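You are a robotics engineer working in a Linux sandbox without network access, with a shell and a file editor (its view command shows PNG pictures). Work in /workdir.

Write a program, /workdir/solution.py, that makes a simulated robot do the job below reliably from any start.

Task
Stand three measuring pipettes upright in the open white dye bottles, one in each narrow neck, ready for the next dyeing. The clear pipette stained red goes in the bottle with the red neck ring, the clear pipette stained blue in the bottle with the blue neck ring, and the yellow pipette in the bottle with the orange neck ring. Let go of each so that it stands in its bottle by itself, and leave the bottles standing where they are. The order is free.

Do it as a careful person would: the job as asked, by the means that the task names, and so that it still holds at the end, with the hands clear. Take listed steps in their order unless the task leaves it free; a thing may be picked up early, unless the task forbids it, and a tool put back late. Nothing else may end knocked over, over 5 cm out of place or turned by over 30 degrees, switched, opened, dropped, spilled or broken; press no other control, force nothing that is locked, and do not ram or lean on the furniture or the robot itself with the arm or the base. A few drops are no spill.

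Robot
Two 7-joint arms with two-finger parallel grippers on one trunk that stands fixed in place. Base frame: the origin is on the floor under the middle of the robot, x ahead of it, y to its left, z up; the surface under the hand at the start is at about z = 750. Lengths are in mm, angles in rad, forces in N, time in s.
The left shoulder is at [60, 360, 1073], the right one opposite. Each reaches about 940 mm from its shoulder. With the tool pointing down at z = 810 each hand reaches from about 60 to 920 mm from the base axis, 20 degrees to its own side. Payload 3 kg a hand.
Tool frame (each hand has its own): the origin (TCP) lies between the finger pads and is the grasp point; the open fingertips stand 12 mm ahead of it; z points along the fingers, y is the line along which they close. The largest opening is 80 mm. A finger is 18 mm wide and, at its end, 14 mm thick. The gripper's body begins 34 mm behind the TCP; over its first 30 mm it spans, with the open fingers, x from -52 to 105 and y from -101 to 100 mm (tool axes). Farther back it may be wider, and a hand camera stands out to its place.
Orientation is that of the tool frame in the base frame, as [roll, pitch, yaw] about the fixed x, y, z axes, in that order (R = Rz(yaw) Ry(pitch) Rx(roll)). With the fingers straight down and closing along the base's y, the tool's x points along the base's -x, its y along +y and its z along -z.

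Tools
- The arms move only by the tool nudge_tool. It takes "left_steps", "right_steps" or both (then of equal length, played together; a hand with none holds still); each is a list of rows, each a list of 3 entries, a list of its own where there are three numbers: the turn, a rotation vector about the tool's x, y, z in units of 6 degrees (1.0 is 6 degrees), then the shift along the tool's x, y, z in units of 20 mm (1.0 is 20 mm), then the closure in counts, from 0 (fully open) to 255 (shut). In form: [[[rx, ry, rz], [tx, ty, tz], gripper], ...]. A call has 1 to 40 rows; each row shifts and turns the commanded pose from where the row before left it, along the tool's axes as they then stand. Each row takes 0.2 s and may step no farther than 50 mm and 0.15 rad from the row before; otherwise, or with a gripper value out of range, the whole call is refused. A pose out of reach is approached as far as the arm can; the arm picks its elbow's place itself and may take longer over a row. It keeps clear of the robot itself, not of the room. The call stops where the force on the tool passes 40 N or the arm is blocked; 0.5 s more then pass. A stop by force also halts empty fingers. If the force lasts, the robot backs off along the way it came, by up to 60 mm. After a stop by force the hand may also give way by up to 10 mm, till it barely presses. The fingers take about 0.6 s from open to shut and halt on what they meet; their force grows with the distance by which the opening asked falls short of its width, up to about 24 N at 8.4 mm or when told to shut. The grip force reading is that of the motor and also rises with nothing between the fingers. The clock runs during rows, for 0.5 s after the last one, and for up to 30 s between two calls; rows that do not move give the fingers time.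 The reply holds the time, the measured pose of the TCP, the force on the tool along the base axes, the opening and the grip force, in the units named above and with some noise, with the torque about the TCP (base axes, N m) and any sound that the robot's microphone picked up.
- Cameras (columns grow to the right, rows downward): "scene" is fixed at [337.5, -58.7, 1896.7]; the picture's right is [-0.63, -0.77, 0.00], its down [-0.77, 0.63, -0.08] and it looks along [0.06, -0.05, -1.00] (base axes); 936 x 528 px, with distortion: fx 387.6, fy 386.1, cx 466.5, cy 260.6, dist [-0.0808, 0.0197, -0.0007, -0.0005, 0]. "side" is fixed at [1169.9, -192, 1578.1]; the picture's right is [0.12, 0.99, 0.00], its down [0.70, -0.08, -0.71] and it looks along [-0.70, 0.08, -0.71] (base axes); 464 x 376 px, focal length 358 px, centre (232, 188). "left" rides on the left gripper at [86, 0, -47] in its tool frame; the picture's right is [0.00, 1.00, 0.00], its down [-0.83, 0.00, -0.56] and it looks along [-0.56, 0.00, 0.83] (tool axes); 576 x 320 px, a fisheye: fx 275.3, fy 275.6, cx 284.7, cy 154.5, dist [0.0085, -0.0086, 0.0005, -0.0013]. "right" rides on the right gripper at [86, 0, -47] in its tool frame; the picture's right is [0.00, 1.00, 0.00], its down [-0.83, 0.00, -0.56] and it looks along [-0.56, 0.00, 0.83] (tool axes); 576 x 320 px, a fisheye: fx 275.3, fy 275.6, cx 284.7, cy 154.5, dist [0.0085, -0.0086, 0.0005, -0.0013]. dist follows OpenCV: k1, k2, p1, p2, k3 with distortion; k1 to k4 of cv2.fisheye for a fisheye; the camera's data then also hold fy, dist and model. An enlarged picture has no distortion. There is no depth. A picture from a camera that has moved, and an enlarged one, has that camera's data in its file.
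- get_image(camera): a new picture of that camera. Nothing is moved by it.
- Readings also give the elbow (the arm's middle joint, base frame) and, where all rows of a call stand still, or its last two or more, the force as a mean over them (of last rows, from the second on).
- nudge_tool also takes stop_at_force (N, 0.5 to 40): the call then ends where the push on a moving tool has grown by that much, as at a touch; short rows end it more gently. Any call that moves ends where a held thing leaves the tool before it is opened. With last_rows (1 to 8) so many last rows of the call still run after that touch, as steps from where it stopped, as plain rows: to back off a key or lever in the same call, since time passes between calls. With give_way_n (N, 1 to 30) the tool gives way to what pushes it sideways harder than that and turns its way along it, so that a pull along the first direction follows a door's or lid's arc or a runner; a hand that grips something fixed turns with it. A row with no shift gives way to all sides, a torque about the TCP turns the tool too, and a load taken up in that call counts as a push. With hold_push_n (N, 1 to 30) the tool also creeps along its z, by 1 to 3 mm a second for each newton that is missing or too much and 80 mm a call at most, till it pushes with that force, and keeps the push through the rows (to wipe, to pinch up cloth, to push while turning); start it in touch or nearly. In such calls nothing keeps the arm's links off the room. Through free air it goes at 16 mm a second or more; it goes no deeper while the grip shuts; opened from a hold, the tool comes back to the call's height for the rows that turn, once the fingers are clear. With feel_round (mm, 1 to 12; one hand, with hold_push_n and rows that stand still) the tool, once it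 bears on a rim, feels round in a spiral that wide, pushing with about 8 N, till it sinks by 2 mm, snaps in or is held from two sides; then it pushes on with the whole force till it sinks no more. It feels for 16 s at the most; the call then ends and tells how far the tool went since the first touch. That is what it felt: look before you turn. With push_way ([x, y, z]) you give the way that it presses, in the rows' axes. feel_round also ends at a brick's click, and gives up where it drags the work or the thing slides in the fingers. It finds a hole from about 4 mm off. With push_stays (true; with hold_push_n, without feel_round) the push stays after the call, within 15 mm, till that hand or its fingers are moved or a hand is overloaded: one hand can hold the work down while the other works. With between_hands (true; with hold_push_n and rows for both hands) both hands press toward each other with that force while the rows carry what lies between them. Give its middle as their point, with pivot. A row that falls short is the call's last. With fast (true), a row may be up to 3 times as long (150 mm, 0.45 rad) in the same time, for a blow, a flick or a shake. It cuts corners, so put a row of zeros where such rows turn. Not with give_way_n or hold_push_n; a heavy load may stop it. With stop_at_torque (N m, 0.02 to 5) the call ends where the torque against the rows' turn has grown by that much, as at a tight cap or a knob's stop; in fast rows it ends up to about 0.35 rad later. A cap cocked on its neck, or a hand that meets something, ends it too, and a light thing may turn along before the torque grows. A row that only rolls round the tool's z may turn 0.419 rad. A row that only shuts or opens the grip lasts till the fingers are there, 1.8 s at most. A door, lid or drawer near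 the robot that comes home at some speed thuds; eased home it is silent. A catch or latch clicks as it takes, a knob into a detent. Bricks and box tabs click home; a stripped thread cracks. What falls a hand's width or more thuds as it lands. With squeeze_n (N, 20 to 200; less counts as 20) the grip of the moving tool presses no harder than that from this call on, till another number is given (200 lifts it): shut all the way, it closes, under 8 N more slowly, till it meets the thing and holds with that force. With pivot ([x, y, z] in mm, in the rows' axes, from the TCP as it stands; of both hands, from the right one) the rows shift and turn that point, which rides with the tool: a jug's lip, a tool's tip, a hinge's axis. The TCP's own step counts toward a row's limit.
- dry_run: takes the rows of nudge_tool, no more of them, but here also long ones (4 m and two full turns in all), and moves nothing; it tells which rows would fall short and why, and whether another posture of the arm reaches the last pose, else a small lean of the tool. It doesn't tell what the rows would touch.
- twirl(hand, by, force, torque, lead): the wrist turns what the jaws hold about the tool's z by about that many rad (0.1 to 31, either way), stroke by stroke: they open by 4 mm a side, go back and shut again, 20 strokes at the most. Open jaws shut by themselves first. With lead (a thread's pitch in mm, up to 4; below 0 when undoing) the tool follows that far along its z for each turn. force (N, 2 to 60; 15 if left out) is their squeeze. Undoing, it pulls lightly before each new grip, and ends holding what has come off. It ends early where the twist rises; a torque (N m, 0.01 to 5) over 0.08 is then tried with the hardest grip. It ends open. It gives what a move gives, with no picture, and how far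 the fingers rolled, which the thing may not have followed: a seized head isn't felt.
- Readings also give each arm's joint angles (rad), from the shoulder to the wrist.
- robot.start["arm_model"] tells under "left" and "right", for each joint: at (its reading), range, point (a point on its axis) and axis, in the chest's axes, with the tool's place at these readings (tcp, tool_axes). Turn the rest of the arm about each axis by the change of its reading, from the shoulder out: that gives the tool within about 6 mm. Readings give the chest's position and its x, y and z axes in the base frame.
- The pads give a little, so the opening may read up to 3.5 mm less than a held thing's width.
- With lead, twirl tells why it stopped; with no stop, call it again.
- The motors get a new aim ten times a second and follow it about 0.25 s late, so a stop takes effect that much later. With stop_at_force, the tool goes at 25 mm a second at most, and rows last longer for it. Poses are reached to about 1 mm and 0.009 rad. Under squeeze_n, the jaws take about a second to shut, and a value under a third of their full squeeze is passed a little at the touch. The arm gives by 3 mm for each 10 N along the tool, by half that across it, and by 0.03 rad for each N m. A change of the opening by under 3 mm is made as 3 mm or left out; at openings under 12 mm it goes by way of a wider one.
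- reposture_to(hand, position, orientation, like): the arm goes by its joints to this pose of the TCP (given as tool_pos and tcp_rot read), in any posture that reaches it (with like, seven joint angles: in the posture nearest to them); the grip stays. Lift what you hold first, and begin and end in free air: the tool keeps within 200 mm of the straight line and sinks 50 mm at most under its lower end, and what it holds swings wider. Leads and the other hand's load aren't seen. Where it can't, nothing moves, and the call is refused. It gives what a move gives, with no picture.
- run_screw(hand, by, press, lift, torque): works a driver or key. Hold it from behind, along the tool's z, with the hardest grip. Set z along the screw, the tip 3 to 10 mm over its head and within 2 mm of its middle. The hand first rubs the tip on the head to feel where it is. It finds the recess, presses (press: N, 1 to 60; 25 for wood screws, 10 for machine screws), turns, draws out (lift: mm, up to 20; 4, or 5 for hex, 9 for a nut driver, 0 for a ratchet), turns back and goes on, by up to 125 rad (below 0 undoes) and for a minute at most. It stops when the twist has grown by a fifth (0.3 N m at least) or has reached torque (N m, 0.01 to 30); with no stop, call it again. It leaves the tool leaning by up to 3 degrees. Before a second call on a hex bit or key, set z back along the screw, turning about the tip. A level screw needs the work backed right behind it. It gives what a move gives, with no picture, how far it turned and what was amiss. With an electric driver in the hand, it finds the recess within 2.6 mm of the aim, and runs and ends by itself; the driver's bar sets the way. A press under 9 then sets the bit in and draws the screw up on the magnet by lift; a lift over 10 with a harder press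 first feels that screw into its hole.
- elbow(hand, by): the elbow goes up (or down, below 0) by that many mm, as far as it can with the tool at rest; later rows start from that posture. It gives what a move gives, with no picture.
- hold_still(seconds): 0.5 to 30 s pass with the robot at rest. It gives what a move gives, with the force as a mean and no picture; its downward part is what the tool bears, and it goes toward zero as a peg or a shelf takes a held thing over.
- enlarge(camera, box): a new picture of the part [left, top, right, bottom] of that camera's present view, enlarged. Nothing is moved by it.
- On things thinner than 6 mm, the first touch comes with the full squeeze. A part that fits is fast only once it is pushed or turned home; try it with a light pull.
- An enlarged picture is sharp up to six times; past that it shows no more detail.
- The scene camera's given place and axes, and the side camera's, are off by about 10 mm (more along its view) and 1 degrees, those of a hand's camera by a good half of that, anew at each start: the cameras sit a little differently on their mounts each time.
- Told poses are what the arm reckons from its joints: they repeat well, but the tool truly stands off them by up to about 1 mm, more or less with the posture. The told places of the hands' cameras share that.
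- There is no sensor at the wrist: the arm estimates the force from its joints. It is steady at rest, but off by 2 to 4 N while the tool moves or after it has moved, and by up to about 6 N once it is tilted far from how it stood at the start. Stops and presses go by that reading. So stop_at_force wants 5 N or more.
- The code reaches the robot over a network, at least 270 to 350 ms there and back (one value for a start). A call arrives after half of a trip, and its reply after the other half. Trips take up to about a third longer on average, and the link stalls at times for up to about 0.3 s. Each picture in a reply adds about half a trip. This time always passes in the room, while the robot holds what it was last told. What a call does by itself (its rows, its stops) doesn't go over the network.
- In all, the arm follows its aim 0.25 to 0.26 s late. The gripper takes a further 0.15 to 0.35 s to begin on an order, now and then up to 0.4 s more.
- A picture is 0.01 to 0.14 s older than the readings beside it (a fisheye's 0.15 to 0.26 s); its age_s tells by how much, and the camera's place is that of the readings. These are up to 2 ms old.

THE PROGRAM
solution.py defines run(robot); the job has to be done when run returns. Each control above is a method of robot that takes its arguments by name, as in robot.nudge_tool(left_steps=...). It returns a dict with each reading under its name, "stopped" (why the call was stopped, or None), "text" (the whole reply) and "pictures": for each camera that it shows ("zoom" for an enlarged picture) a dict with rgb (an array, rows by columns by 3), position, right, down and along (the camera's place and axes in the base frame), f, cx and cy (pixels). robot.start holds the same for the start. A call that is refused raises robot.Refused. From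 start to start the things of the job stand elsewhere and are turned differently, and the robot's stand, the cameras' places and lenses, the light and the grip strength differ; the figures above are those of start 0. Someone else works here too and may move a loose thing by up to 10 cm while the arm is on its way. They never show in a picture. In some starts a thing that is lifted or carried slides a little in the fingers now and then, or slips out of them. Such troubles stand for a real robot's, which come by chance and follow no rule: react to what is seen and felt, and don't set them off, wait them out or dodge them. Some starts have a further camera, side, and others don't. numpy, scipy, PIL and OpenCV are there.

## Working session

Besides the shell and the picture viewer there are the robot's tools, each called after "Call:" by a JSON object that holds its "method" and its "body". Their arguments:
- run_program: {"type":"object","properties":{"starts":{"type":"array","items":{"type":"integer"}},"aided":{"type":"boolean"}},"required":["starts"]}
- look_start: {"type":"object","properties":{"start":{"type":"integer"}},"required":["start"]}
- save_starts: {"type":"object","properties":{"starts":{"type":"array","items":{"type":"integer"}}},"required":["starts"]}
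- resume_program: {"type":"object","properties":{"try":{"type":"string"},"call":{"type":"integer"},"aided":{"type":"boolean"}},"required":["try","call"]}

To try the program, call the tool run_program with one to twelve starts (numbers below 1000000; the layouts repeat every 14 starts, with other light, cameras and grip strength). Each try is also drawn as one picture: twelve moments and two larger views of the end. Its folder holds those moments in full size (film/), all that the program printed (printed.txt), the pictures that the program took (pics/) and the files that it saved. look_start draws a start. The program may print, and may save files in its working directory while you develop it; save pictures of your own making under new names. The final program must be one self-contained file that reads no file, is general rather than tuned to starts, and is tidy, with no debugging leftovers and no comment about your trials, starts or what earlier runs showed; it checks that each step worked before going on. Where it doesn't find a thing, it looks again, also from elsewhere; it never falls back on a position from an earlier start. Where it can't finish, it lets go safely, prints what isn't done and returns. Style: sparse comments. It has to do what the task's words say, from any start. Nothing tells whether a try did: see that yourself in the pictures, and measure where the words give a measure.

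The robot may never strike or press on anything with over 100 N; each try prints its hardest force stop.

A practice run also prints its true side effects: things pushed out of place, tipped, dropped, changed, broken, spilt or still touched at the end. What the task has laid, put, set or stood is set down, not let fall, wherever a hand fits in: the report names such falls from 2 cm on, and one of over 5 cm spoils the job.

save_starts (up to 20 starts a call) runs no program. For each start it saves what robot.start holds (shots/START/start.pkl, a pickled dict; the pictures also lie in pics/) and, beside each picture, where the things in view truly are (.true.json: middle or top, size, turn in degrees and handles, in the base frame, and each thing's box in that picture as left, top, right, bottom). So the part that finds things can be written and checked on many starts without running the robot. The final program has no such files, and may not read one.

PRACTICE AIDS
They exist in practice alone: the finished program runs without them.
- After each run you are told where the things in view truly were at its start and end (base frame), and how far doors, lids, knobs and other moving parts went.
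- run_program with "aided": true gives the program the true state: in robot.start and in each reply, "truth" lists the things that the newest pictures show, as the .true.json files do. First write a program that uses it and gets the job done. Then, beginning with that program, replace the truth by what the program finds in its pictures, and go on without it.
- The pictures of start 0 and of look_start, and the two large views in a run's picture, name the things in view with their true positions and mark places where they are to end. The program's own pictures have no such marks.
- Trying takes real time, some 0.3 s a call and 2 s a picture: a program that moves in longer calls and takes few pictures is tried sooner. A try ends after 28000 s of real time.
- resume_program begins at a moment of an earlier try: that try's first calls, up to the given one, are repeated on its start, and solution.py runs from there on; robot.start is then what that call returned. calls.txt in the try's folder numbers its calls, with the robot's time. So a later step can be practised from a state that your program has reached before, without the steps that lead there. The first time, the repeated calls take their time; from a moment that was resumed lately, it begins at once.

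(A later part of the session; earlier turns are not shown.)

```bash
cd /workdir; cat src/10_base.py src/20_body.py src/30_view.py src/35_calib.py
```

```text
"""Stand the red, blue and yellow pipettes in their dye bottles. Lengths in mm, angles in rad."""
import collections
import contextlib
import itertools

import cv2
import numpy as np
from scipy import fft
from scipy.spatial.transform import Rotation

SIDES = ("left", "right")
OTHER = {"left": "right", "right": "left"}
UP = np.array([0.0, 0.0, 1.0])
TABLE = 750.0
rad = np.radians

# Pipette: radius against the place along its axis, from the tip (-74) to the bulb's end (74).
PROFILE = np.array([(-74, 1.1), (-66, 1.65), (-56, 2.8), (-48, 3.45), (-42, 3.7), (29, 3.7), (33, 5.1),
                    (36, 6.2), (40, 6.6), (66, 6.6), (70, 5.7), (73, 3.5), (74, 1.2)])
HALF = 74.0
BULB_FROM, BULB, CAP = 34.0, 54.0, 67.5

# Bottle: radii, and depths under its rim.
BOTTLE_HEIGHT, BOTTLE_DEPTH = 116.0, 112.0
BORE, NECK, RING, BODY = 11.6, 13.0, 15.6, 21.7
RING_DROP, SHOULDER_DROP = 17.3, 40.0

# By the pipette's colour: the hues of its stain, and of its bottle's ring, which is orange for the yellow one.
COLOURS = ("yellow", "red", "blue")
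STAIN_HUES = {"red": (-40, 2), "blue": (188, 240), "yellow": (38, 76)}
RING_HUES = {"red": (-30, 8), "blue": (198, 245), "yellow": (13, 38)}

# A squeeze on the bulb would squirt out the dye, so these are held by the stem till the tip is in the bottle.
WET = ("red", "blue")

# Handling: where the bulb is held, finger openings, the lengths of the short straight moves, and forces.
BULB_GRIP = 56.0
TAKING_OPENING, RELEASE_OPENING = 36.0, 48.0
APPROACH, HOVER, ENTRY = 24.0, 22.0, 40.0
RETREAT = np.array([(0, 0), (25, 0), (50, 0), (85, 30), (120, 60), (155, 90)])
SEATED = BOTTLE_DEPTH - 2
SQUEEZE, TOUCH, BUMP = 20, 6, 9
HANDOVER_COST = 2.0

Grip = collections.namedtuple("Grip", "cost p R inward opening load kind")
Hold = collections.namedtuple("Hold", "cost p R q depth")


class Setback(Exception):
    """A step did not work out; the caller looks again and plans anew."""


class NoWay(Setback):
    """A move was not made, since no free way leads there."""


def unit(v):
    v = np.asarray(v, float)
    return v / np.maximum(np.linalg.norm(v, axis=-1, keepdims=True), 1e-9)


def turn(vector):
    return Rotation.from_rotvec(vector).as_matrix()


def turn_between(a, b):
    normal = np.cross(a, b)
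    return turn(unit(normal) * np.arctan2(np.linalg.norm(normal), np.dot(a, b)))


def heading(azimuth, elevation=0.0):
    azimuth, elevation = np.broadcast_arrays(azimuth, elevation)
    return np.stack([np.cos(azimuth) * np.cos(elevation), np.sin(azimuth) * np.cos(elevation),
                     np.sin(elevation)], -1)


def across(axis):
    """Two unit vectors square to the axis, the first of them level."""
    first = unit(np.cross(UP if abs(axis[2]) < 0.95 else [1.0, 0.0, 0.0], axis))
    return first, np.cross(axis, first)


def grid(*ranges):
    return np.array(list(itertools.product(*ranges)), float)


def radius_at(u):
    return np.interp(u, *PROFILE.T)


class Rod:
    """A pipette's pose: its middle, and its axis from the tip to the bulb."""

    def __init__(self, middle, axis, score=0.0):
        self.middle, self.axis, self.score = np.asarray(middle, float), unit(axis), score

    def at(self, u):
        return self.middle + np.multiply.outer(u, self.axis)

    def place_of(self, point):
        return (point - self.middle) @ self.axis

    def to_tool(self, p, R):
        return Rod(R.T @ (self.middle - p), R.T @ self.axis, self.score)

    def from_tool(self, p, R):
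        return Rod(p + R @ self.middle, R @ self.axis, self.score)

    def distance(self, other):
        ends = np.array([-HALF, HALF])
        return np.linalg.norm(self.at(ends) - other.at(ends), axis=1).max()


# ---------------------------------------------------------------- the robot's body

def finger_boxes(opening):
    """Boxes are rows of (x0, x1, y0, y1, z0, z1) in the tool frame."""
    w = opening / 2
    one = np.array([(-9, 9, w, w + 14, -9, 12), (-10, 10, w + 6, w + 19, -12, -5),
                    (-11, 11, w + 7, w + 27, -34, -12)], float)
    return np.vstack([one, one[:, [0, 1, 3, 2, 4, 5]] * [1, 1, -1, -1, 1, 1]])


PALM_BOXES = np.array([(-21, 21, -102, 102, -108, -34), (-53, -21, -17, 17, -84, -34),
                       (72, 108, -17, 17, -88, -43), (21, 72, -7, 7, -98, -62),
                       (-36, 36, -100, 100, -160, -110), (-47, 47, -47, 47, -290, -100)], float)


def box_skin(boxes, step):
    points = []
    for box in boxes:
        ticks = [np.linspace(lo, hi, int(np.ceil((hi - lo) / step)) + 1) for lo, hi in box.reshape(3, 2)]
        cloud = grid(*ticks)
        points.append(cloud[((cloud == box[0::2]) | (cloud == box[1::2])).any(1)])
    return np.vstack(points)


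def box_distance(points, boxes):
    out = np.maximum(np.maximum(boxes[:, 0::2] - points[..., None, :], points[..., None, :] - boxes[:, 1::2]), 0)
    return np.linalg.norm(out, axis=-1).min(-1)


PALM_SKIN = np.vstack([box_skin(PALM_BOXES[:4], 9), box_skin(PALM_BOXES[4:], 30)])
HAND_BALLS = np.array([(0, y, -72, 44) for y in (-70, -25, 25, 70)] + [(0, y, -10, 26) for y in (-35, 0, 35)]
                      + [(88, 0, -65, 30), (0, -55, -120, 45), (0, 55, -120, 45)]
                      + [(0, 0, z, 52) for z in (-140, -190, -240)], float)


def finger_skin(opening, closed=None):
    """Points on the fingers, and with closed on all that they sweep while shutting so far."""
    openings = [opening] if closed is None else np.linspace(closed, opening, 3)
    return np.vstack([box_skin(finger_boxes(width), 4.5) for width in openings])


def hand_boxes(opening):
    return np.vstack([finger_boxes(opening), PALM_BOXES])


def place(p, R, points):
    """Tool-frame points in the base frame, for a batch of poses."""
    return p[:, None] + points @ R.transpose(0, 2, 1)


class Arm:
    def __init__(self, start, side):
        model = start["arm_model"][side]
        origin, axes = np.array(start["chest position"]), np.array(start["chest axes"])
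        self.side = side
        self.zero = np.array(model["at"])
        self.low, self.high = np.array(model["range"]).T
        self.points = np.array(model["point"]) @ axes + origin
        self.axes = unit(np.array(model["axis"]) @ axes)
        self.cross = np.array([np.cross(np.eye(3), a) for a in self.axes])
        self.tcp = np.array(model["tcp"]) @ axes + origin
        self.tool = Rotation.from_matrix((np.array(model["tool_axes"]) @ axes).T).as_matrix()
        self.shoulder, self.mast = self.points[0], (origin - 120 * axes[0])[:2]
        self.opening = 80.0
        self.load = None
        self.read(start)

    def read(self, reply):
        self.p = np.array(reply[self.side + "_tool_pos"], float)
        self.R = Rotation.from_euler("xyz", reply[self.side + "_tcp_rot"]).as_matrix()
        self.q = np.array(reply[self.side + "_joint angles"], float)
        self.width = reply[self.side + "_grip_width"]

    def holds(self):
        return self.opening == 0 and 3.5 < self.width < 2 * radius_at(BULB) + 4

    def held(self):
        return self.load.from_tool(self.p, self.R)

    def forward(self, q):
        """Tool places and turns, and the joints' points and axes, for a batch of postures."""
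        q = np.atleast_2d(q)
        R, t = np.tile(np.eye(3), (len(q), 1, 1)), np.zeros((len(q), 3))
        points, axes = [], []
        for i, K in enumerate(self.cross):
            points.append(R @ self.points[i] + t)
            axes.append(R @ self.axes[i])
            angle = (q[:, i] - self.zero[i])[:, None, None]
            R = R @ (np.eye(3) + np.sin(angle) * K + (1 - np.cos(angle)) * (K @ K))
            t = points[-1] - R @ self.points[i]
        return R @ self.tcp + t, R @ self.tool, np.stack(points, 1), np.stack(axes, 1)

    def inverse(self, p, R, q, rounds=50, margin=0.12):
        """Damped least squares from the postures q; gives the postures and whether they arrived."""
        q = np.array(q, float)
        low, high = self.low + margin, self.high - margin
        low[3] = max(low[3], 0.62)
        q = np.clip(q, low, high)
        p, R = np.broadcast_to(p, (len(q), 3)), np.broadcast_to(R, (len(q), 3, 3))
        busy = np.arange(len(q))
        for _ in range(rounds):
            now, turned, points, axes = self.forward(q[busy])
            error = np.hstack([(p[busy] - now) / 300,
                               Rotation.from_matrix(R[busy] @ turned.transpose(0, 2, 1)).as_rotvec()])
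            far = np.linalg.norm(error, axis=1) > 1.5e-3
            busy, error = busy[far], error[far]
            if not len(busy):
                break
            J = np.concatenate([np.cross(axes, now[:, None] - points) / 300, axes], 2)[far]
            pull = (J @ error[..., None])[..., 0]
            J = J * ~((q[busy] <= low) & (pull < 0) | (q[busy] >= high) & (pull > 0))[..., None]
            step = (J @ np.linalg.solve(J.transpose(0, 2, 1) @ J + 1e-3 * np.eye(6), error[..., None]))[..., 0]
            step *= np.minimum(1, 0.4 / (np.abs(step).max(1, keepdims=True) + 1e-9))
            q[busy] = np.clip(q[busy] + step, low, high)
        arrived = np.ones(len(q), bool)
        arrived[busy] = False
        return q, arrived

    def seeds(self, p, R):
        """For each pose, a few elbow-up postures that roughly face it."""
        wrist = p - 200 * R[:, :, 2] - self.shoulder
        facing = np.arctan2(wrist[:, 1], wrist[:, 0]) * np.sign(self.axes[0, 2])
        q = np.zeros((len(p), 4, 7)) + [0, 0.1, 0, 2.0, 0, 1.0, 0]
        q[:, :, 0] = facing[:, None]
        q[:, :, 6] = [-2.9, -0.8, 1.3, 0]
        q[:, 3] = self.q
        return q

    def strain(self, q):
        """How awkward postures are: near a joint's end, stretched, or with the elbow swung out."""
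        room = np.minimum(q - self.low, self.high - q)
        return ((np.maximum(0.5 - room, 0) ** 2).sum(1) * 8 + np.maximum(1.1 - q[:, 3], 0) ** 2 * 4
                + 0.25 * q[:, 2] ** 2 + 0.1 * q[:, 4] ** 2)

    def balls(self, q, with_load=False):
        """The arm, the hand and what it holds as spheres: centres for each posture, and radii."""
        p, R, points, axes = self.forward(q)
        shoulder, upper, elbow, wrist, hinge = points[:, 0], points[:, 2], points[:, 3], points[:, 4], axes[:, 5]
        links = [(shoulder, 85), ((shoulder + upper) / 2, 70), (upper, 70), (elbow, 80),
                 (0.7 * elbow + 0.3 * wrist, 70), (0.45 * elbow + 0.55 * wrist, 75), (0.22 * elbow + 0.78 * wrist, 80),
                 (wrist - 55 * hinge, 62), (wrist + 55 * hinge, 62)]
        hand = HAND_BALLS
        if with_load and self.load:
            hand = np.vstack([hand, np.column_stack([self.load.at(np.linspace(-HALF, HALF, 7)), np.full(7, 8)])])
        centres = np.concatenate([np.stack([c for c, _ in links], 1), place(p, R, hand[:, :3])], 1)
        return centres, np.concatenate([[r for _, r in links], hand[:, 3]])


LINK_BALLS = slice(0, 9)


def arms_gap(arm, q, other, other_q, hands=True):
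    """The least gap between the two arms; without hands, the one between the two hands is left out."""
    (a, ra), (b, rb) = arm.balls(q, with_load=True), other.balls(other_q, with_load=True)
    gaps = np.linalg.norm(a[:, :, None] - b[:, None], axis=-1) - ra[:, None] - rb
    if not hands:
        gaps[:, LINK_BALLS.stop:, LINK_BALLS.stop:] = np.inf
    return gaps.min((1, 2))


def own_gap(arm, q):
    """The least gap to the mast between the arms, and between the hand and its own arm's base and upper arm."""
    centres, radii = arm.balls(q)
    base = np.concatenate([centres[:, :3], centres[:, :1] - [0, 0, 150], centres[:, :1] - [0, 0, 280]], 1)
    gaps = np.linalg.norm(centres[:, LINK_BALLS.stop:, None] - base[:, None], axis=-1)
    mast = np.linalg.norm(centres[..., :2] - arm.mast, axis=-1) - radii - 90
    return np.minimum((gaps - radii[LINK_BALLS.stop:, None] - 80).min((1, 2)), mast.min(1))


# ---------------------------------------------------------------- pictures

class Camera:
    """A hand's camera: where it is told to sit, and the corrections found by calibration."""

    def __init__(self, shot, arm):
        self.lens = {key: shot[key] for key in ("f", "cx", "cy")}
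        self.size = np.array(shot["rgb"].shape[1::-1])
        self.offset = arm.R.T @ (shot["position"] - arm.p)
        self.axes = arm.R.T @ np.column_stack([shot["right"], shot["down"], shot["along"]])
        self.axes = Rotation.from_matrix(self.axes).as_matrix()
        self.error = np.zeros(6)
        self.gains = np.ones(3)

    def box_round(self, arm, points, margin=0.0):
        """The square of the fisheye picture that holds these points."""
        d = (np.atleast_2d(points) - arm.p - arm.R @ self.offset) @ (arm.R @ self.axes)
        side = np.maximum(np.hypot(d[:, 0], d[:, 1]), 1e-6)
        pixels = d[:, :2] * (self.lens["f"] * np.arctan2(side, d[:, 2]) / side)[:, None]
        pixels += [self.lens["cx"], self.lens["cy"]]
        half = np.ptp(pixels, axis=0).max() / 2 + margin * self.lens["f"] / np.linalg.norm(d, axis=1).mean()
        half = np.clip(half, 40, self.size[1] / 2 - 12)
        middle = np.clip((pixels.min(0) + pixels.max(0)) / 2, half, self.size - half - 1)
        return [int(v) for v in (*(middle - half), *(middle + half))]


class View:
    """An enlarged, and so undistorted, picture from a hand's camera."""

    def __init__(self, shot, camera, tool, opening):
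        self.camera, self.raw = camera, shot["rgb"]
        self.f, self.centre = shot["f"], np.array([shot["cx"], shot["cy"]])
        self.told = np.array(shot["position"], float)
        self.told_axes = Rotation.from_matrix(
            np.column_stack([shot["right"], shot["down"], shot["along"]])).as_matrix()
        self.tool, self.opening = tool, opening
        self.settle()

    def settle(self):
        """Apply the camera's calibration."""
        self.position = self.told + self.told_axes @ self.camera.error[:3]
        self.axes = self.told_axes @ turn(self.camera.error[3:])
        self.rgb = (self.raw * self.camera.gains).astype(np.float32)
        self.fields = {}
        self.seen = np.ones(self.raw.shape[:2], np.uint8)
        p, R = self.tool
        for box in finger_boxes(self.opening) + [-2, 2, 0, 2, 0, 2]:
            corners = self.project(p + grid(*box.reshape(3, 2)) @ R.T)
            cv2.fillConvexPoly(self.seen, cv2.convexHull(corners.astype(np.int32)), 0)

    def project(self, points):
        d = (points - self.position) @ self.axes
        return self.centre + self.f * d[..., :2] / np.maximum(d[..., 2:], 1.0)

    def rays(self, pixels):
        """Directions in the camera's own axes."""
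        return unit(np.concatenate([(pixels - self.centre) / self.f, np.ones((len(pixels), 1))], 1))

    def pixel_size(self, point):
        return (point - self.position) @ self.axes[:, 2] / self.f

    def sample(self, image, points):
        return pick(image, self.project(points))

    def shows(self, points):
        return self.sample(self.seen, points) > 0

    def edges(self, blur):
        """The edge field, smoothed over that many pixels."""
        blur = round(2 * blur) / 2
        if blur not in self.fields:
            field = edge_field(self.rgb) if blur == 0 else cv2.GaussianBlur(self.edges(0), (0, 0), blur)
            self.fields[blur] = field * self.seen[..., None]
        return self.fields[blur]

    def footprint(self, z):
        """The bounds (x0, y0, x1, y1) of what the picture shows of a level plane."""
        rays = self.rays(grid((0, self.raw.shape[1]), (0, self.raw.shape[0]))) @ self.axes.T
        corners = self.position + rays * ((z - self.position[2]) / np.minimum(rays[:, 2:], -0.25))
        return np.concatenate([corners[:, :2].min(0), corners[:, :2].max(0)])

    def homography(self, z):
        """From x and y on a level plane to pixels."""
        K = np.array([[self.f, 0, self.centre[0]], [0, self.f, self.centre[1]], [0, 0, 1]])
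        return K @ self.axes.T @ np.column_stack([[1, 0, 0], [0, 1, 0], z * UP - self.position])

    def flatten(self, image, bounds, z, cell):
        """The image as seen from above on a level plane; columns run along x and rows along y."""
        size = tuple(int(n) for n in (np.array(bounds[2:]) - bounds[:2]) / cell)
        return warp(image, self.homography(z) @ [[cell, 0, bounds[0]], [0, cell, bounds[1]], [0, 0, 1]], size)


def warp(image, source_of, size):
    return cv2.warpPerspective(image, source_of, size, flags=cv2.INTER_LINEAR | cv2.WARP_INVERSE_MAP)


def pick(image, pixels):
    """The image's values at these pixels; zero outside."""
    flat = pixels.reshape(-1, 2).astype(np.float32)
    padded = np.vstack([flat, np.zeros((-len(flat) % 1024, 2), np.float32)]).reshape(-1, 1024, 2)
    values = cv2.remap(image, padded, None, cv2.INTER_LINEAR)
    return values.reshape(-1, *image.shape[2:])[:len(flat)].reshape(pixels.shape[:-1] + image.shape[2:])


def edge_field(rgb):
    """For each pixel the doubled angle of the colour gradient, as a vector that saturates at length 1."""
    smooth = cv2.GaussianBlur(np.sqrt(rgb + 8) * 16, (0, 0), 0.9)
    gx, gy = (cv2.Sobel(smooth, cv2.CV_32F, *order, scale=1 / 8) for order in ((1, 0), (0, 1)))
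    xx, yy, xy = (gx * gx).sum(-1), (gy * gy).sum(-1), (gx * gy).sum(-1)
    energy = xx + yy
    floor = max(8 * np.percentile(energy[energy > 0], 30), 4.0)
    nearby = cv2.dilate(energy, cv2.getStructuringElement(cv2.MORPH_ELLIPSE, (5, 5)))
    return (np.dstack([xx - yy, 2 * xy]) / (nearby + floor)[..., None]).astype(np.float32)


# ---------------------------------------------------------------- calibration

def landmarks(view):
    """Rays to the picture's distinct spots, and how these look from above."""
    level, cell = TABLE + 15, 0.8
    bounds = view.footprint(level)
    grey = cv2.cvtColor(np.sqrt(view.raw / np.float32(255)), cv2.COLOR_RGB2GRAY)
    flat = (255 * view.flatten(grey, bounds, level, cell)).astype(np.uint8)
    mask = cv2.erode(view.flatten(view.seen, bounds, level, cell), np.ones((15, 15), np.uint8))
    spots = cv2.SIFT_create(1500, contrastThreshold=0.008, edgeThreshold=6).detect(flat, mask)
    upright = {spot.pt: cv2.KeyPoint(*spot.pt, spot.size, 0) for spot in spots if spot.size < 12}
    spots, looks = cv2.SIFT_create().compute(flat, list(upright.values()))
    if looks is None:
        return np.zeros((0, 3)), np.zeros((0, 128), np.float32)
    points = np.array([(*(bounds[:2] + cell * (np.array(spot.pt) - 0.25)), level) for spot in spots])
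    return view.rays(view.project(points)), unit(np.sqrt(looks)).astype(np.float32)


def meet(a, ray_a, b, ray_b):
    """Where two rays pass closest, and by how much they miss."""
    normal = np.cross(ray_a, ray_b)
    size = np.maximum((normal ** 2).sum(-1), 1e-9)
    along = (np.cross(b - a, ray_b) * normal).sum(-1) / size
    miss = ((b - a) * normal).sum(-1) / np.sqrt(size)
    return a + along[..., None] * ray_a + 0.5 * miss[..., None] * unit(normal), miss


class Calibration:
    """Fits how the cameras truly sit, so that rays to the same spot meet."""

    SPREAD = np.array([5.0] * 3 + [0.008] * 3)

    def __init__(self, cameras):
        self.cameras = cameras
        self.views, self.marks, self.matches = [], [], {}

    def add(self, views):
        known = len(self.views)
        self.views += views
        self.marks += [landmarks(view) for view in views]
        pairs = [(i, j) for j in range(known, len(self.views)) for i in range(j)
                 if np.linalg.norm(self.views[i].told - self.views[j].told) > 50]
        for gate in (4.0,) if known else (22.0, 4.0):
            self.matches.update({pair: self.match(*pair, gate) for pair in pairs})
            self.solve(gate)

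    def match(self, i, j, gate):
        (rays_a, looks_a), (rays_b, looks_b) = self.marks[i], self.marks[j]
        likeness = looks_a @ looks_b.T
        a, b = np.nonzero(likeness > 0.88)
        order = np.argsort(-likeness[a, b])
        a, b = a[order], b[order]
        point, miss = meet(self.views[i].position, rays_a[a] @ self.views[i].axes.T,
                           self.views[j].position, rays_b[b] @ self.views[j].axes.T)
        keep = (np.abs(miss) < gate) & (np.abs(point[:, 2] - TABLE - 40) < 55 + 2 * gate)
        a, b = a[keep], b[keep]
        best = np.intersect1d(np.unique(a, return_index=True)[1], np.unique(b, return_index=True)[1])[:80]
        return np.column_stack([np.full(len(best), i), rays_a[a[best]], np.full(len(best), j), rays_b[b[best]]])

    def solve(self, gate):
        groups = [rows for rows in self.matches.values() if len(rows) >= 10]
        if len(groups) < 6:
            raise Setback("the pictures have too little in common to calibrate the cameras")
        rows = np.vstack(groups)
        share = np.concatenate([np.full(len(group), 4 / (len(group) + 20)) for group in groups])
        owner = [self.cameras.index(view.camera) for view in self.views]
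        told, told_axes = np.array([v.told for v in self.views]), np.array([v.told_axes for v in self.views])

        def crossings(x):
            error = (x.reshape(-1, 6) * self.SPREAD)[owner]
            position = told + np.einsum("nij,nj->ni", told_axes, error[:, :3])
            axes = told_axes @ turn(error[:, 3:])
            ends = [(position[i], np.einsum("nij,nj->ni", axes[i], rays))
                    for i, rays in ((rows[:, 0].astype(int), rows[:, 1:4]), (rows[:, 4].astype(int), rows[:, 5:]))]
            points, miss = meet(*ends[0], *ends[1])
            return np.concatenate([miss, points[:, 2] - TABLE - 0.5])

        x = np.concatenate([camera.error / self.SPREAD for camera in self.cameras])
        for scale in np.geomspace(gate / 2, 1.0, 8):
            misses = crossings(x)
            slopes = np.column_stack([crossings(x + 1e-3 * e) - misses for e in np.eye(len(x))]) / 1e-3
            meets, lies = 1 / (1 + (misses.reshape(2, -1) / [[scale], [2 * scale]]) ** 2)
            weights = np.concatenate([share * meets, 0.03 * share * meets * lies ** 2])
            x -= np.linalg.solve(slopes.T * weights @ slopes + np.eye(len(x)), slopes.T * weights @ misses + x)
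        for camera, error in zip(self.cameras, x.reshape(-1, 6) * self.SPREAD):
            camera.error = error
        for view in self.views:
            view.settle()


def balance_colours(camera, views):
    """Set the camera's gains so that what is nearly grey comes out grey."""
    pixels = np.vstack([view.raw[::4, ::4].reshape(-1, 3) for view in views]) + 1.0
    pixels = pixels[(pixels.min(1) > 35) & (pixels.max(1) < 245)]
    tint = np.log(pixels) - np.log(pixels).mean(1, keepdims=True)
    cast = np.zeros(3)
    for reach in (0.25, 0.15, 0.1):
        cast = np.median(tint[np.linalg.norm(tint - cast, axis=1) < reach], axis=0)
    camera.gains = np.exp(-cast)
```

```bash
cd /workdir; cat src/40_find.py src/42_bottles.py src/43_held.py src/44_relief.py src/50_terrain.py
```

```text
# ---------------------------------------------------------------- finding the pipettes

def pipette_outline(step):
    """Rows of (place along the axis, radius, angle of the outward normal from the side towards the bulb's end)."""
    u = np.arange(-HALF + 2, CAP, step)
    lean = -np.arctan((radius_at(u + 1) - radius_at(u - 1)) / 2)
    side = np.column_stack([u - radius_at(u) * np.tan(lean), radius_at(u) / np.cos(lean), lean])
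    cap = grid([CAP], [HALF - CAP], np.linspace(0.3, np.pi - 0.3, int(25 / step) + 2))
    return np.vstack([side, side * [1, 1, -1] + [0, 0, np.pi], cap])


def pipette_template(step):
    """The outline with weights, and with negative ones beside and beyond it, where a mere streak has edges too."""
    own = pipette_outline(step)
    own = own[own[:, 0] > -45]
    weights = np.select([own[:, 0] == CAP, own[:, 0] > BULB_FROM], [2.5, 1.0], 0.35)
    weights /= weights.sum()
    beyond = grid(np.arange(78, 98, step), [6.8], [0, np.pi])
    return (np.vstack([own, own + [0, 3.5, 0], beyond]),
            np.concatenate([weights, -0.25 * weights, np.full(len(beyond), -0.3 / len(beyond))]))


OUTLINE = pipette_outline(2.0)


def edge_support(view, points, tangents, blur):
    """How well the picture's edges run along these bits of outline; blur is in mm."""
    pixels = view.project(points)
    dx, dy = np.moveaxis(view.project(points + tangents) - pixels, -1, 0)
    field = pick(view.edges(np.clip(blur / view.pixel_size(points.reshape(-1, 3)[0]), 0, 12)), pixels)
    along = (field[..., 0] * (dy * dy - dx * dx) - field[..., 1] * 2 * dx * dy) / (dx * dx + dy * dy + 1e-9)
    return np.maximum(along, 0)


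def silhouette(eye, middles, axes, outline):
    u, radius, angle = outline.T[:, None, :, None]
    centres = middles[:, None] + u * axes[:, None]
    side = unit(np.cross(axes, middles - eye))[:, None]
    ahead = np.cross(unit(centres - eye), side)
    return (centres + radius * (np.cos(angle) * side + np.sin(angle) * ahead),
            np.cos(angle) * ahead - np.sin(angle) * side)


def rod_support(views, middles, axes, outline, blur):
    """For each pose and each bit of outline, the support summed over the views."""
    return sum(edge_support(view, *silhouette(view.position, middles, axes, outline), blur) for view in views)


def climb(score, spread, rounds=7, count=80):
    """Maximise a score of small offsets by sampling round the best so far."""
    random = np.random.default_rng(1)
    middle, shape = np.zeros(len(spread)), np.diag(np.square(spread))
    for _ in range(rounds):
        tries = random.multivariate_normal(middle, shape, count)
        tries[0] = middle
        elite = tries[np.argsort(-score(tries))[:count // 8]]
        shape = 0.3 * shape + 0.7 * (elite - middle).T @ (elite - middle) / len(elite)
        middle = elite.mean(0)
    return middle


def rate_rod(views, rod, outline=OUTLINE):
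    """The share of the outline's visible part that lies on edges."""
    shown = sum(view.shows(rod.at(outline[:, 0])).sum() for view in views)
    support = rod_support(views, rod.middle[None], rod.axis[None], outline, 0.0).sum()
    return support / max(shown, 0.75 * len(outline) * min(len(views), 2))


def fit_rod(views, rod, stages=((2.5, 1.5), (0.8, 0.4)), outline=OUTLINE):
    """Move a pipette's pose till its outline lies on the edges in all views; stages are (reach, blur)."""
    weights = np.where(outline[:, 0] == CAP, 2.5, 1.0)
    for reach, blur in stages:
        sides = np.array(across(rod.axis))

        def poses(x):
            return rod.middle + x[:, :2] @ sides + x[:, 2:3] * rod.axis, unit(rod.axis + x[:, 3:] @ sides / 50)

        best = climb(lambda x: rod_support(views, *poses(x), outline, blur) @ weights, np.full(5, reach))
        rod = Rod(*(part[0] for part in poses(best[None])))
    rod.score = rate_rod(views, rod, outline)
    return rod


def stray(view, rod, outline):
    """How far aside one picture shows the ends of this part of the pipette; infinite where it does not show."""
    side = unit(np.cross(rod.axis, rod.middle - view.position))
    low, high = outline[:, 0].min(), outline[:, 0].max()
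    first, last = grid(*[np.arange(-12, 12.1, 0.75)] * 2).T
    slope, off = (last - first) / (high - low), np.maximum(np.abs(first), np.abs(last))
    middles, axes = rod.middle + np.outer(first - slope * low, side), unit(rod.axis + np.outer(slope, side))
    best = (rod_support([view], middles, axes, outline, 0.5).mean(1) * (1 - 0.02 * off)).argmax()
    seen = fit_rod([view], Rod(middles[best], axes[best]), ((0.5, 0.3),), outline)
    return off[best] if seen.score > 0.22 else np.inf


def bulb_sightings(views, count=10):
    """For each view the likeliest bulb ends, as a point and a direction on a level plane."""
    size, level = 640, TABLE + 45
    corners, spectra = [], []
    for view in views:
        sight = view.rays(np.array([view.raw.shape[1::-1]]) / 2)[0] @ view.axes.T
        corner = (view.position + sight * (level - view.position[2]) / sight[2])[:2] - size / 2
        bounds = np.concatenate([corner, corner + size + 0.5])
        mask = cv2.erode(view.flatten(view.seen, bounds, level, 1.0), np.ones((7, 7), np.uint8))
        field = edge_field(view.flatten(view.rgb, bounds, level, 1.0)) * mask[..., None]
        corners.append(corner)
        spectra.append(fft.rfft2(field.transpose(2, 0, 1)))
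    spectra = np.array(spectra)
    outline, weights = pipette_template(2.0)
    u, radius, lean = outline.T
    shape = np.column_stack([u - CAP + radius * np.sin(lean), radius * np.cos(lean)])
    best, way = np.zeros((2, len(views), size, size), np.float32)
    for angle in rad(np.arange(0, 360, 4)):
        x, y = np.rint(shape @ turn([0, 0, angle])[:2, :2].T).astype(int).T
        template = np.zeros((2, size, size), np.float32)
        for channel, wave in zip(template, (np.cos, np.sin)):
            np.add.at(channel, (-y, -x), -weights * wave(2 * (angle - lean)))
        match = fft.irfft2((spectra * fft.rfft2(template)).sum(1))
        way[match > best] = angle
        best = np.maximum(best, match)
    for view, corner, match, angles in zip(views, corners, best, way):
        y, x = np.nonzero((match == cv2.dilate(match, np.ones((21, 21), np.uint8))) & (match > 0.15))
        for i in np.argsort(-match[y, x])[:count]:
            yield view, np.array([corner[0] + x[i], corner[1] + y[i], level]), heading(angles[y[i], x[i]])


def find_rods(views, near=None):
    """Everything in the views that is shaped like a pipette, the best first."""
    outline, weights = pipette_template(5.0)

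    def best_of(witnesses, ends, axes, blur):
        ends, axes = np.broadcast_arrays(np.atleast_2d(ends), axes)
        middles = ends - CAP * axes
        support = rod_support(witnesses, middles, axes, outline, blur) @ weights / max(len(witnesses), 2)
        best = (support - (middles[:, 2] - HALF * axes[:, 2] < TABLE - 8)).argmax()
        return Rod(middles[best], axes[best], support[best])

    def witnesses_of(end, way):
        return [view for view in views if view.shows(np.array([end, end - 40 * way])).all()]

    guesses = []
    for view, point, way in bulb_sightings(views):
        if near is None or np.linalg.norm(point[:2] - near[:2]) < 200:
            sight, z = unit(point - view.position), TABLE + np.arange(4, 100, 2.0)[:, None]
            witnesses = witnesses_of(point, way) or [view]
            guesses.append(best_of(witnesses, point + sight * (z - point[2]) / sight[2], way, 1.2))
    ends, rods = [], []
    for guess in sorted(guesses, key=lambda guess: -guess.score):
        end, azimuth = guess.at(CAP), np.arctan2(guess.axis[1], guess.axis[0])
        witnesses = witnesses_of(end, guess.axis)
        if len(ends) < 14 and witnesses and all(np.linalg.norm(end - other) > 8 for other in ends):
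            ends.append(end)
            swerve, rise = rad(grid(np.arange(-48, 49, 2), np.arange(-12, 43, 3))).T
            rod = fit_rod(witnesses, best_of(witnesses, end, heading(azimuth + swerve, rise), 1.2))
            rods.append(best_of(witnesses, rod.at(CAP), rod.axis, 0.0))
    return sorted(rods, key=lambda rod: -rod.score)


def hue_of(rgb):
    """Hue in degrees, and the spread between the channels."""
    r, g, b = np.moveaxis(rgb, -1, 0)
    return np.degrees(np.arctan2(np.sqrt(3) * (g - b), 2 * r - g - b)), np.ptp(rgb, axis=-1)


def has_hue(rgb, window, least):
    hue, spread = hue_of(rgb)
    return ((hue - window[0]) % 360 < window[1] - window[0]) & (spread > least)


def stains(views, rod):
    """For each colour how well it fits the pipette: yellow all over, or red or blue on the stem alone."""
    u, offset = np.meshgrid(np.r_[-62:-14, 42:66], (-1.2, 0, 1.2))
    fits = []
    for view in views:
        side = unit(np.cross(rod.axis, rod.middle - view.position))
        shown = view.shows(rod.at(u))
        stem, bulb = shown & (u < 0), shown & (u > 0)
        if stem.sum() > 60 and bulb.sum() > 20:
            inner = view.sample(view.rgb, rod.at(u) + offset[..., None] * side)
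            beside = [view.sample(view.rgb, rod.at(u) + (sign * (radius_at(u) + 3))[..., None] * side)
                      for sign in (-1, 1)]
            own = inner - 0.5 * np.array(beside)
            red, blue, yellow = (has_hue(own, window, 0.15 * inner.max(-1)).all(0) for window in STAIN_HUES.values())
            fits.append([red[stem].mean() - red[bulb].mean(), blue[stem].mean() - blue[bulb].mean(),
                         min(yellow[stem].mean(), yellow[bulb].mean())])
    return dict(zip(STAIN_HUES, np.percentile(fits, 65, axis=0) if fits else np.zeros(3)))


def stained(views, rods, colour, least):
    """Those that may be the pipette of this colour, the likeliest first."""
    rated = [(rod, stains(views, rod)) for rod in rods if rod.score > least]
    rated = [(rod, fits[colour]) for rod, fits in rated if fits[colour] >= max(0.15, *fits.values())]
    return [rod for rod, fit in sorted(rated, key=lambda pair: -pair[0].score - 0.3 * pair[1])]


# ---------------------------------------------------------------- finding the bottles

def bottle_outline():
    """Rows of (radius, depth under the rim, azimuth from the side that faces the eye, whether it runs upright)."""
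    whole, near = rad(np.arange(0, 360, 12)), rad(np.arange(-90, 91, 10))
    flanks = rad([-90, 90])
    return np.vstack([grid([BORE], [0.3], whole, [0]), grid([NECK], [0], near + np.pi, [0]),
                      grid([NECK], [RING_DROP], near, [0]), grid([RING], [RING_DROP + 2], near, [0]),
                      grid([NECK], (3, 6, 9), flanks, [1]), grid([BODY], np.arange(SHOULDER_DROP, 90, 8), flanks, [1])])


BOTTLE_OUTLINE = bottle_outline()


def facing(view, rim):
    return np.arctan2(view.position[1] - rim[..., 1], view.position[0] - rim[..., 0])


def bottle_support(views, rims, blur):
    """For each place of the rim, the share of the bottle's outline that lies on edges."""
    radius, drop, azimuth, upright = BOTTLE_OUTLINE.T[..., None]
    support = 0.0
    for view in views:
        outward = heading(azimuth[:, 0] + facing(view, rims)[:, None])
        points = rims[:, None] + radius * outward - drop * UP
        support += edge_support(view, points, np.where(upright, UP, np.cross(UP, outward)), blur).mean(1)
    return support / len(views)


def ring_colours(views, rim):
    """For each colour the share of the neck ring that has it, with white above and below."""
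    shares = []
    for view in views:
        outward = heading(facing(view, rim) + rad(np.arange(-45, 46, 5)))
        neck, ring, shoulder = (view.sample(view.rgb, rim + radius * outward - drop * UP) for radius, drop in
                                ((NECK, 4), ((NECK + RING) / 2, RING_DROP + 0.7), (BODY - 1.5, SHOULDER_DROP - 7)))
        white = np.all([(np.ptp(part, axis=1) < 0.35 * part.max(1)) & (part.min(1) > 50) for part in (neck, shoulder)], 0)
        shares.append([(white & has_hue(ring, window, 0.4 * ring.max(1))).mean() for window in RING_HUES.values()])
    return dict(zip(RING_HUES, np.mean(shares, 0)))


def fit_bottle(views, rim, reach=2.0):
    """The rim's middle near that place, and how well the outline fits there."""
    for spread, blur in ((reach, 1.0), (0.6, 0.4)):
        rim = rim + climb(lambda x: bottle_support(views, rim + x, blur), [spread, spread, 0.7 * (len(views) > 1)], 6, 64)
    return rim, bottle_support(views, rim[None], 0.0)[0]


def find_bottles(views):
    """For each pipette, the rim of its bottle."""
    level, cell = TABLE + BOTTLE_HEIGHT, 0.8
    x, y = (np.indices((41, 41))[::-1] - 20) * cell
    band = np.exp(-((np.hypot(x, y) - (BORE + NECK) / 2) / 1.2) ** 2)
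    template = np.dstack([x * x - y * y, 2 * x * y]) * (band / (x * x + y * y + 1e-9) / band.sum())[..., None]
    found = {}
    for view in views:
        bounds = view.footprint(level)
        field = edge_field(view.flatten(view.rgb, bounds, level, cell))
        match = cv2.matchTemplate(field, template.astype(np.float32), cv2.TM_CCORR)
        y, x = np.nonzero((match == cv2.dilate(match, np.ones((15, 15), np.uint8))) & (match > 0.2))
        for i in np.argsort(-match[y, x])[:6]:
            guess = np.array([*(bounds[:2] + cell * np.array([x[i] + 20, y[i] + 20])), level])
            witnesses = [other for other in views if other.shows(guess - grid((-12, 12), (-12, 12), (0, 25))).all()]
            if len(witnesses) < 2 or any(np.linalg.norm(guess - rim) < 8 for rim, _ in found.values()):
                continue
            rim, support = fit_bottle(witnesses, guess, 3.0)
            for colour, share in ring_colours(witnesses, rim).items():
                if share > 0.3 and support > 0.25 and share + support > found.get(colour, (None, 0))[1]:
                    found[colour] = rim, share + support
    return {colour: rim for colour, (rim, _) in found.items()}


# ---------------------------------------------------------------- a pipette in the fingers or in a bottle

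def free_part(outline, load):
    """The rows of an outline that the fingers neither hide nor squeeze."""
    u, pinch = outline[:, 0], load.place_of(np.zeros(3))
    return outline[(np.abs(u - pinch) > 15) & ((pinch < BULB_FROM) | (u < BULB_FROM - 6))]


def fit_load(views, arm):
    """The pose in the tool frame of the pipette that the hand holds, searched round the one expected."""
    load = arm.load
    pinch, square = load.place_of(np.zeros(3)), unit(np.cross([0.0, 1.0, 0.0], load.axis))
    outline = free_part(pipette_outline(5.0), load)
    pitch, yaw, lift, shift = grid(rad(np.arange(-30, 31, 1.5)), rad(np.arange(-9, 10, 1.5)),
                                   np.arange(-8, 9, 2), (-2.5, 0, 2.5)).T[..., None]
    axes = unit(load.axis + np.tan(pitch) * square + np.tan(yaw) * [0, 1, 0])
    middles = load.at(pinch) + lift * square + shift * [0, 1, 0] - pinch * axes
    doubt = (0.25 * np.abs(pitch) + 0.5 * np.abs(yaw) + 0.008 * np.abs(lift))[:, 0]

    def support(middles, axes, outline, blur):
        return rod_support(views, arm.p + middles @ arm.R.T, axes @ arm.R.T, outline, blur).mean(1)

    best = (support(middles, axes, outline, 1.2) * (1 - doubt)).argmax()
    outline, slides = free_part(OUTLINE, load), np.arange(-30, 31.0)[:, None]
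    middles, axes = middles[best] + slides * axes[best], np.tile(axes[best], (len(slides), 1))
    best = (support(middles, axes, outline, 0.8) * (1 - 0.003 * np.abs(slides[:, 0]))).argmax()
    rod = Rod(middles[best], axes[best]).from_tool(arm.p, arm.R)
    return fit_rod(views, rod, ((1.2, 0.8), (0.6, 0.4)), outline).to_tool(arm.p, arm.R)


def fit_standing(views, rim):
    """The best fit of a pipette that leans in the bottle, by its bulb above the rim."""
    outline = OUTLINE[OUTLINE[:, 0] > BOTTLE_DEPTH - HALF + 2]
    x, y, lean_x, lean_y, z = grid(*[np.arange(-6, 7, 1.5)] * 2, *[np.linspace(-0.2, 0.2, 5)] * 2, (-1, 2, 5, 8)).T
    axes = unit(np.column_stack([lean_x, lean_y, np.ones(len(x))]))
    middles = rim + np.column_stack([x, y, z]) + (HALF - BOTTLE_DEPTH) * axes
    best = (rod_support(views, middles, axes, outline, 0.8) @ np.where(outline[:, 0] == CAP, 2.5, 1.0)).argmax()
    return fit_rod(views, Rod(middles[best], axes[best]), ((0.8, 0.4),), outline)


# ---------------------------------------------------------------- heights from several pictures

def smooth_choice(cost, step=0.06, jump=0.7):
    """The cheapest level for each cell, where neighbours prefer to agree (semi-global matching)."""
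    total = np.zeros_like(cost)
    for source, target in ((cost, total), (cost.transpose(1, 0, 2), total.transpose(1, 0, 2))):
        for way in (1, -1):
            running = np.zeros_like(source[0])
            for row, sums in zip(source[::way], target[::way]):
                running -= running.min(1, keepdims=True)
                padded = np.pad(running, ((0, 0), (1, 1)), constant_values=jump)
                running = row + np.minimum(np.minimum(running, jump), np.minimum(padded[:, 2:], padded[:, :-2]) + step)
                sums += running
    return total.argmin(2)


def appearance(view, hidden):
    """Half-size channels to compare: two tints, brightness and fine detail; zero where a thing is to be ignored."""
    seen = view.seen.copy()
    for rod in hidden:
        for u in np.arange(-HALF, HALF, 2.0):
            radius = (radius_at(u) + 2.5) / view.pixel_size(rod.at(u))
            cv2.circle(seen, tuple(int(v) for v in np.rint(view.project(rod.at(u)))), int(radius) + 2, 0, -1)
    weight = seen[..., None].astype(np.float32)

    def blurred(image, sigma):
        return cv2.GaussianBlur(image * weight, (0, 0), sigma) / (cv2.GaussianBlur(weight, (0, 0), sigma)[..., None] + 1e-6)

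    tone, broad = (blurred(np.log(view.rgb + 25), sigma)[::2, ::2] for sigma in (1.2, 4.2))
    light, detail = tone.mean(2), (tone - broad).mean(2)
    look = np.dstack([2.0 * (tone[..., 0] - tone[..., 1]), 2.0 * (tone[..., 2] - tone[..., 1]),
                      0.7 * light, 0.3 * detail / (np.abs(detail) + 0.04)])
    return (look + 10) * weight[::2, ::2]


def surface_heights(view, others, looks):
    """For each pixel of a view the height of what it shows, and whether another view sees that too."""
    levels = np.concatenate([1060 - 1 / np.linspace(1 / 1060, 1 / 315, 24), TABLE + np.arange(0, 124, 3.0)])
    own, double = looks[view], np.diag([2.0, 2.0, 1.0])
    costs, shared = [], []
    for z in levels:
        to_plane = np.linalg.inv(view.homography(z)) @ double
        flats = [warp(looks[other], np.linalg.inv(double) @ other.homography(z) @ to_plane, own.shape[1::-1])
                 for other in others]
        gaps = [cv2.transform(cv2.absdiff(flat, own), np.ones((1, 4))) for flat in flats]
        gaps = [np.where(gap > 8, np.float32(0.4), np.minimum(gap, 0.8)) * (own[..., 0] > 5) for gap in gaps]
        gaps = np.sort([cv2.blur(gap, (3, 3)) for gap in gaps], 0)
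        costs.append(gaps[:2].mean(0) + 1e-4 * max(z - TABLE, 0))
        shared.append(np.any([flat[..., 0] > 5 for flat in flats], 0))
    choice = smooth_choice(np.dstack(costs))
    known = np.take_along_axis(np.array(shared), choice[None], 0)[0] & (own[..., 0] > 5)
    return cv2.medianBlur(levels[choice].astype(np.float32), 3), known


def neighbours(view, views):
    """The views that share the most of the table with this one."""
    bounds = view.footprint(TABLE)
    own = view.flatten(view.seen, bounds, TABLE, 10)
    others = [other for other in views if np.linalg.norm(other.position - view.position) > 50]
    return sorted(others, key=lambda other: -int((own & other.flatten(other.seen, bounds, TABLE, 10)).sum()))[:4]


def relief(views, bounds, cell, hidden):
    """For each cell of these bounds the height above which the views see free air; not a number if they don't."""
    looks = {view: appearance(view, hidden) for view in views}
    depths = []
    for view in views:
        heights, known = surface_heights(view, neighbours(view, views), looks)
        depths.append(cv2.resize((2000 - heights) * known, view.seen.shape[::-1], interpolation=cv2.INTER_NEAREST))
    result, air = TABLE, 0.0
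    x, y = np.meshgrid(np.arange(bounds[0], bounds[2], cell), np.arange(bounds[1], bounds[3], cell))
    for z in TABLE + np.arange(0, 127, 2.0):
        seen = 2000 - np.array([view.flatten(depth, bounds, z, cell) for view, depth in zip(views, depths)])
        free, solid = (seen < z - 1.5).sum(0), (np.abs(seen - z) <= 2.5).sum(0)
        standing = (free == 0) & (air < 8) | (solid > 0) & (free < 2) & (air < 8) & (z < TABLE + 62)
        filled = standing | (solid > 1) & (free <= solid) & (air < 56)
        for rod in hidden:
            offsets = np.dstack([x, y, np.full(x.shape, z)]) - rod.middle
            along = np.clip(offsets @ rod.axis, -HALF, HALF)
            filled &= np.linalg.norm(offsets - along[..., None] * rod.axis, axis=2) > radius_at(along) + 7
        air = np.where(filled, 0.0, air + 2.0 * (free > 1))
        result = np.where(filled, z, result)
    result = cv2.medianBlur(result.astype(np.float32), 3)
    witnesses = np.min([sum(view.flatten(view.seen, bounds, level, cell) for view in views)
                        for level in (TABLE, TABLE + 60)], 0)
    return np.where((witnesses > 1) & (result < z), result - 1.5, np.nan)


# ---------------------------------------------------------------- what stands on the table

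class Terrain:
    """Heights over the table. What has not been measured counts as cluttered, more so far from the work."""

    CELL = 2.0
    ORIGIN = np.array([0.0, -900.0])
    SHAPE = (900, 650)

    def __init__(self):
        self.y, self.x = np.indices(self.SHAPE) * self.CELL + self.ORIGIN[::-1, None, None]
        self.measured = np.full(self.SHAPE, np.nan, np.float32)
        self.bottles, self.filled, self.work = {}, set(), []
        self.spread = {}

    def changed(self):
        self.spread = {}

    def mark(self, colour, filled):
        self.filled = self.filled | {colour} if filled else self.filled - {colour}
        self.changed()

    def cells(self, points):
        cells = np.rint((np.asarray(points)[..., :2] - self.ORIGIN) / self.CELL).astype(int)
        cells = np.clip(cells, 0, np.array(self.SHAPE[::-1]) - 1)
        return cells[..., 1], cells[..., 0]

    def measure(self, views, middle, reach, hidden=()):
        """Take over new heights round the middle; farther out, where fewer views meet, they may only lower old ones."""
        rows, columns = self.cells([middle[:2] - reach, middle[:2] + reach])
        bounds = (self.ORIGIN + self.CELL * np.column_stack([columns, rows])).ravel()
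        window, heights = (slice(*rows), slice(*columns)), relief(views, bounds, self.CELL, hidden)
        fresh = (np.hypot(self.x - middle[0], self.y - middle[1])[window] < 0.8 * reach) & ~np.isnan(heights)
        self.measured[window] = np.where(fresh, heights, np.fmin(heights, self.measured[window]))
        self.changed()

    def leave_out(self, rod):
        """Put in the pipette's place what lies on either side of it, and level the ground that it lies on."""
        side, width = across(rod.axis)[0], 11.0
        offsets = np.dstack([self.x - rod.middle[0], self.y - rod.middle[1]])
        u, v = offsets @ rod.axis[:2] / (rod.axis[:2] @ rod.axis[:2]), offsets @ side[:2]
        ground = min(rod.at(BULB)[2] - radius_at(BULB), TABLE + 4)
        self.measured[(self.measured < ground + 5.5) & (np.hypot(u, v) < 200)] = ground
        strip = (np.abs(u) < HALF + 10) & (np.abs(v) < width)
        u, share = u[strip], 0.5 + 0.5 * v[strip] / width
        left, right = (self.measured[self.cells(rod.at(u) + sign * width * side)] for sign in (1, -1))
        under = np.maximum(rod.at(u)[:, 2] - radius_at(u), ground)
        beside = np.minimum(share * left + (1 - share) * right, self.measured[strip])
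        self.measured[strip] = np.where(np.abs(v[strip]) < 8, np.fmin(beside, under), beside)
        self.changed()

    def heights(self, reach):
        """The highest thing within that reach of each cell."""
        if reach not in self.spread:
            size = 2 * int(round(reach / self.CELL)) + 1
            disc = cv2.getStructuringElement(cv2.MORPH_ELLIPSE, (size, size))
            self.spread[reach] = cv2.dilate(self.heights(0), disc) if reach else self.compose()
        return self.spread[reach]

    def compose(self):
        away = np.full(self.SHAPE, np.inf)
        for point in self.work + list(self.bottles.values()):
            away = np.minimum(away, np.hypot(self.x - point[0], self.y - point[1]))
        heights = TABLE + np.interp(away, (130, 170, 240, 300), (60, 120, 120, 265))
        heights = np.where(np.isnan(self.measured), heights, self.measured)
        for colour, rim in self.bottles.items():
            r = np.hypot(self.x - rim[0], self.y - rim[1])
            shape = rim[2] - np.interp(r, (NECK, NECK + 1, RING + 1, BODY + 1), (0, 15, 17, SHOULDER_DROP - 6))
            heights = np.where(r < BODY + 1, shape, heights)
            heights[r < BODY + 9] = np.minimum(heights, shape)[r < BODY + 9]
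            if colour in self.filled:
                heights[r < BODY] = rim[2] + 2 * HALF - BOTTLE_DEPTH + 6
        return heights.astype(np.float32)

    def clearance(self, points, reach):
        return points[..., 2] - self.heights(reach)[self.cells(points)]
```

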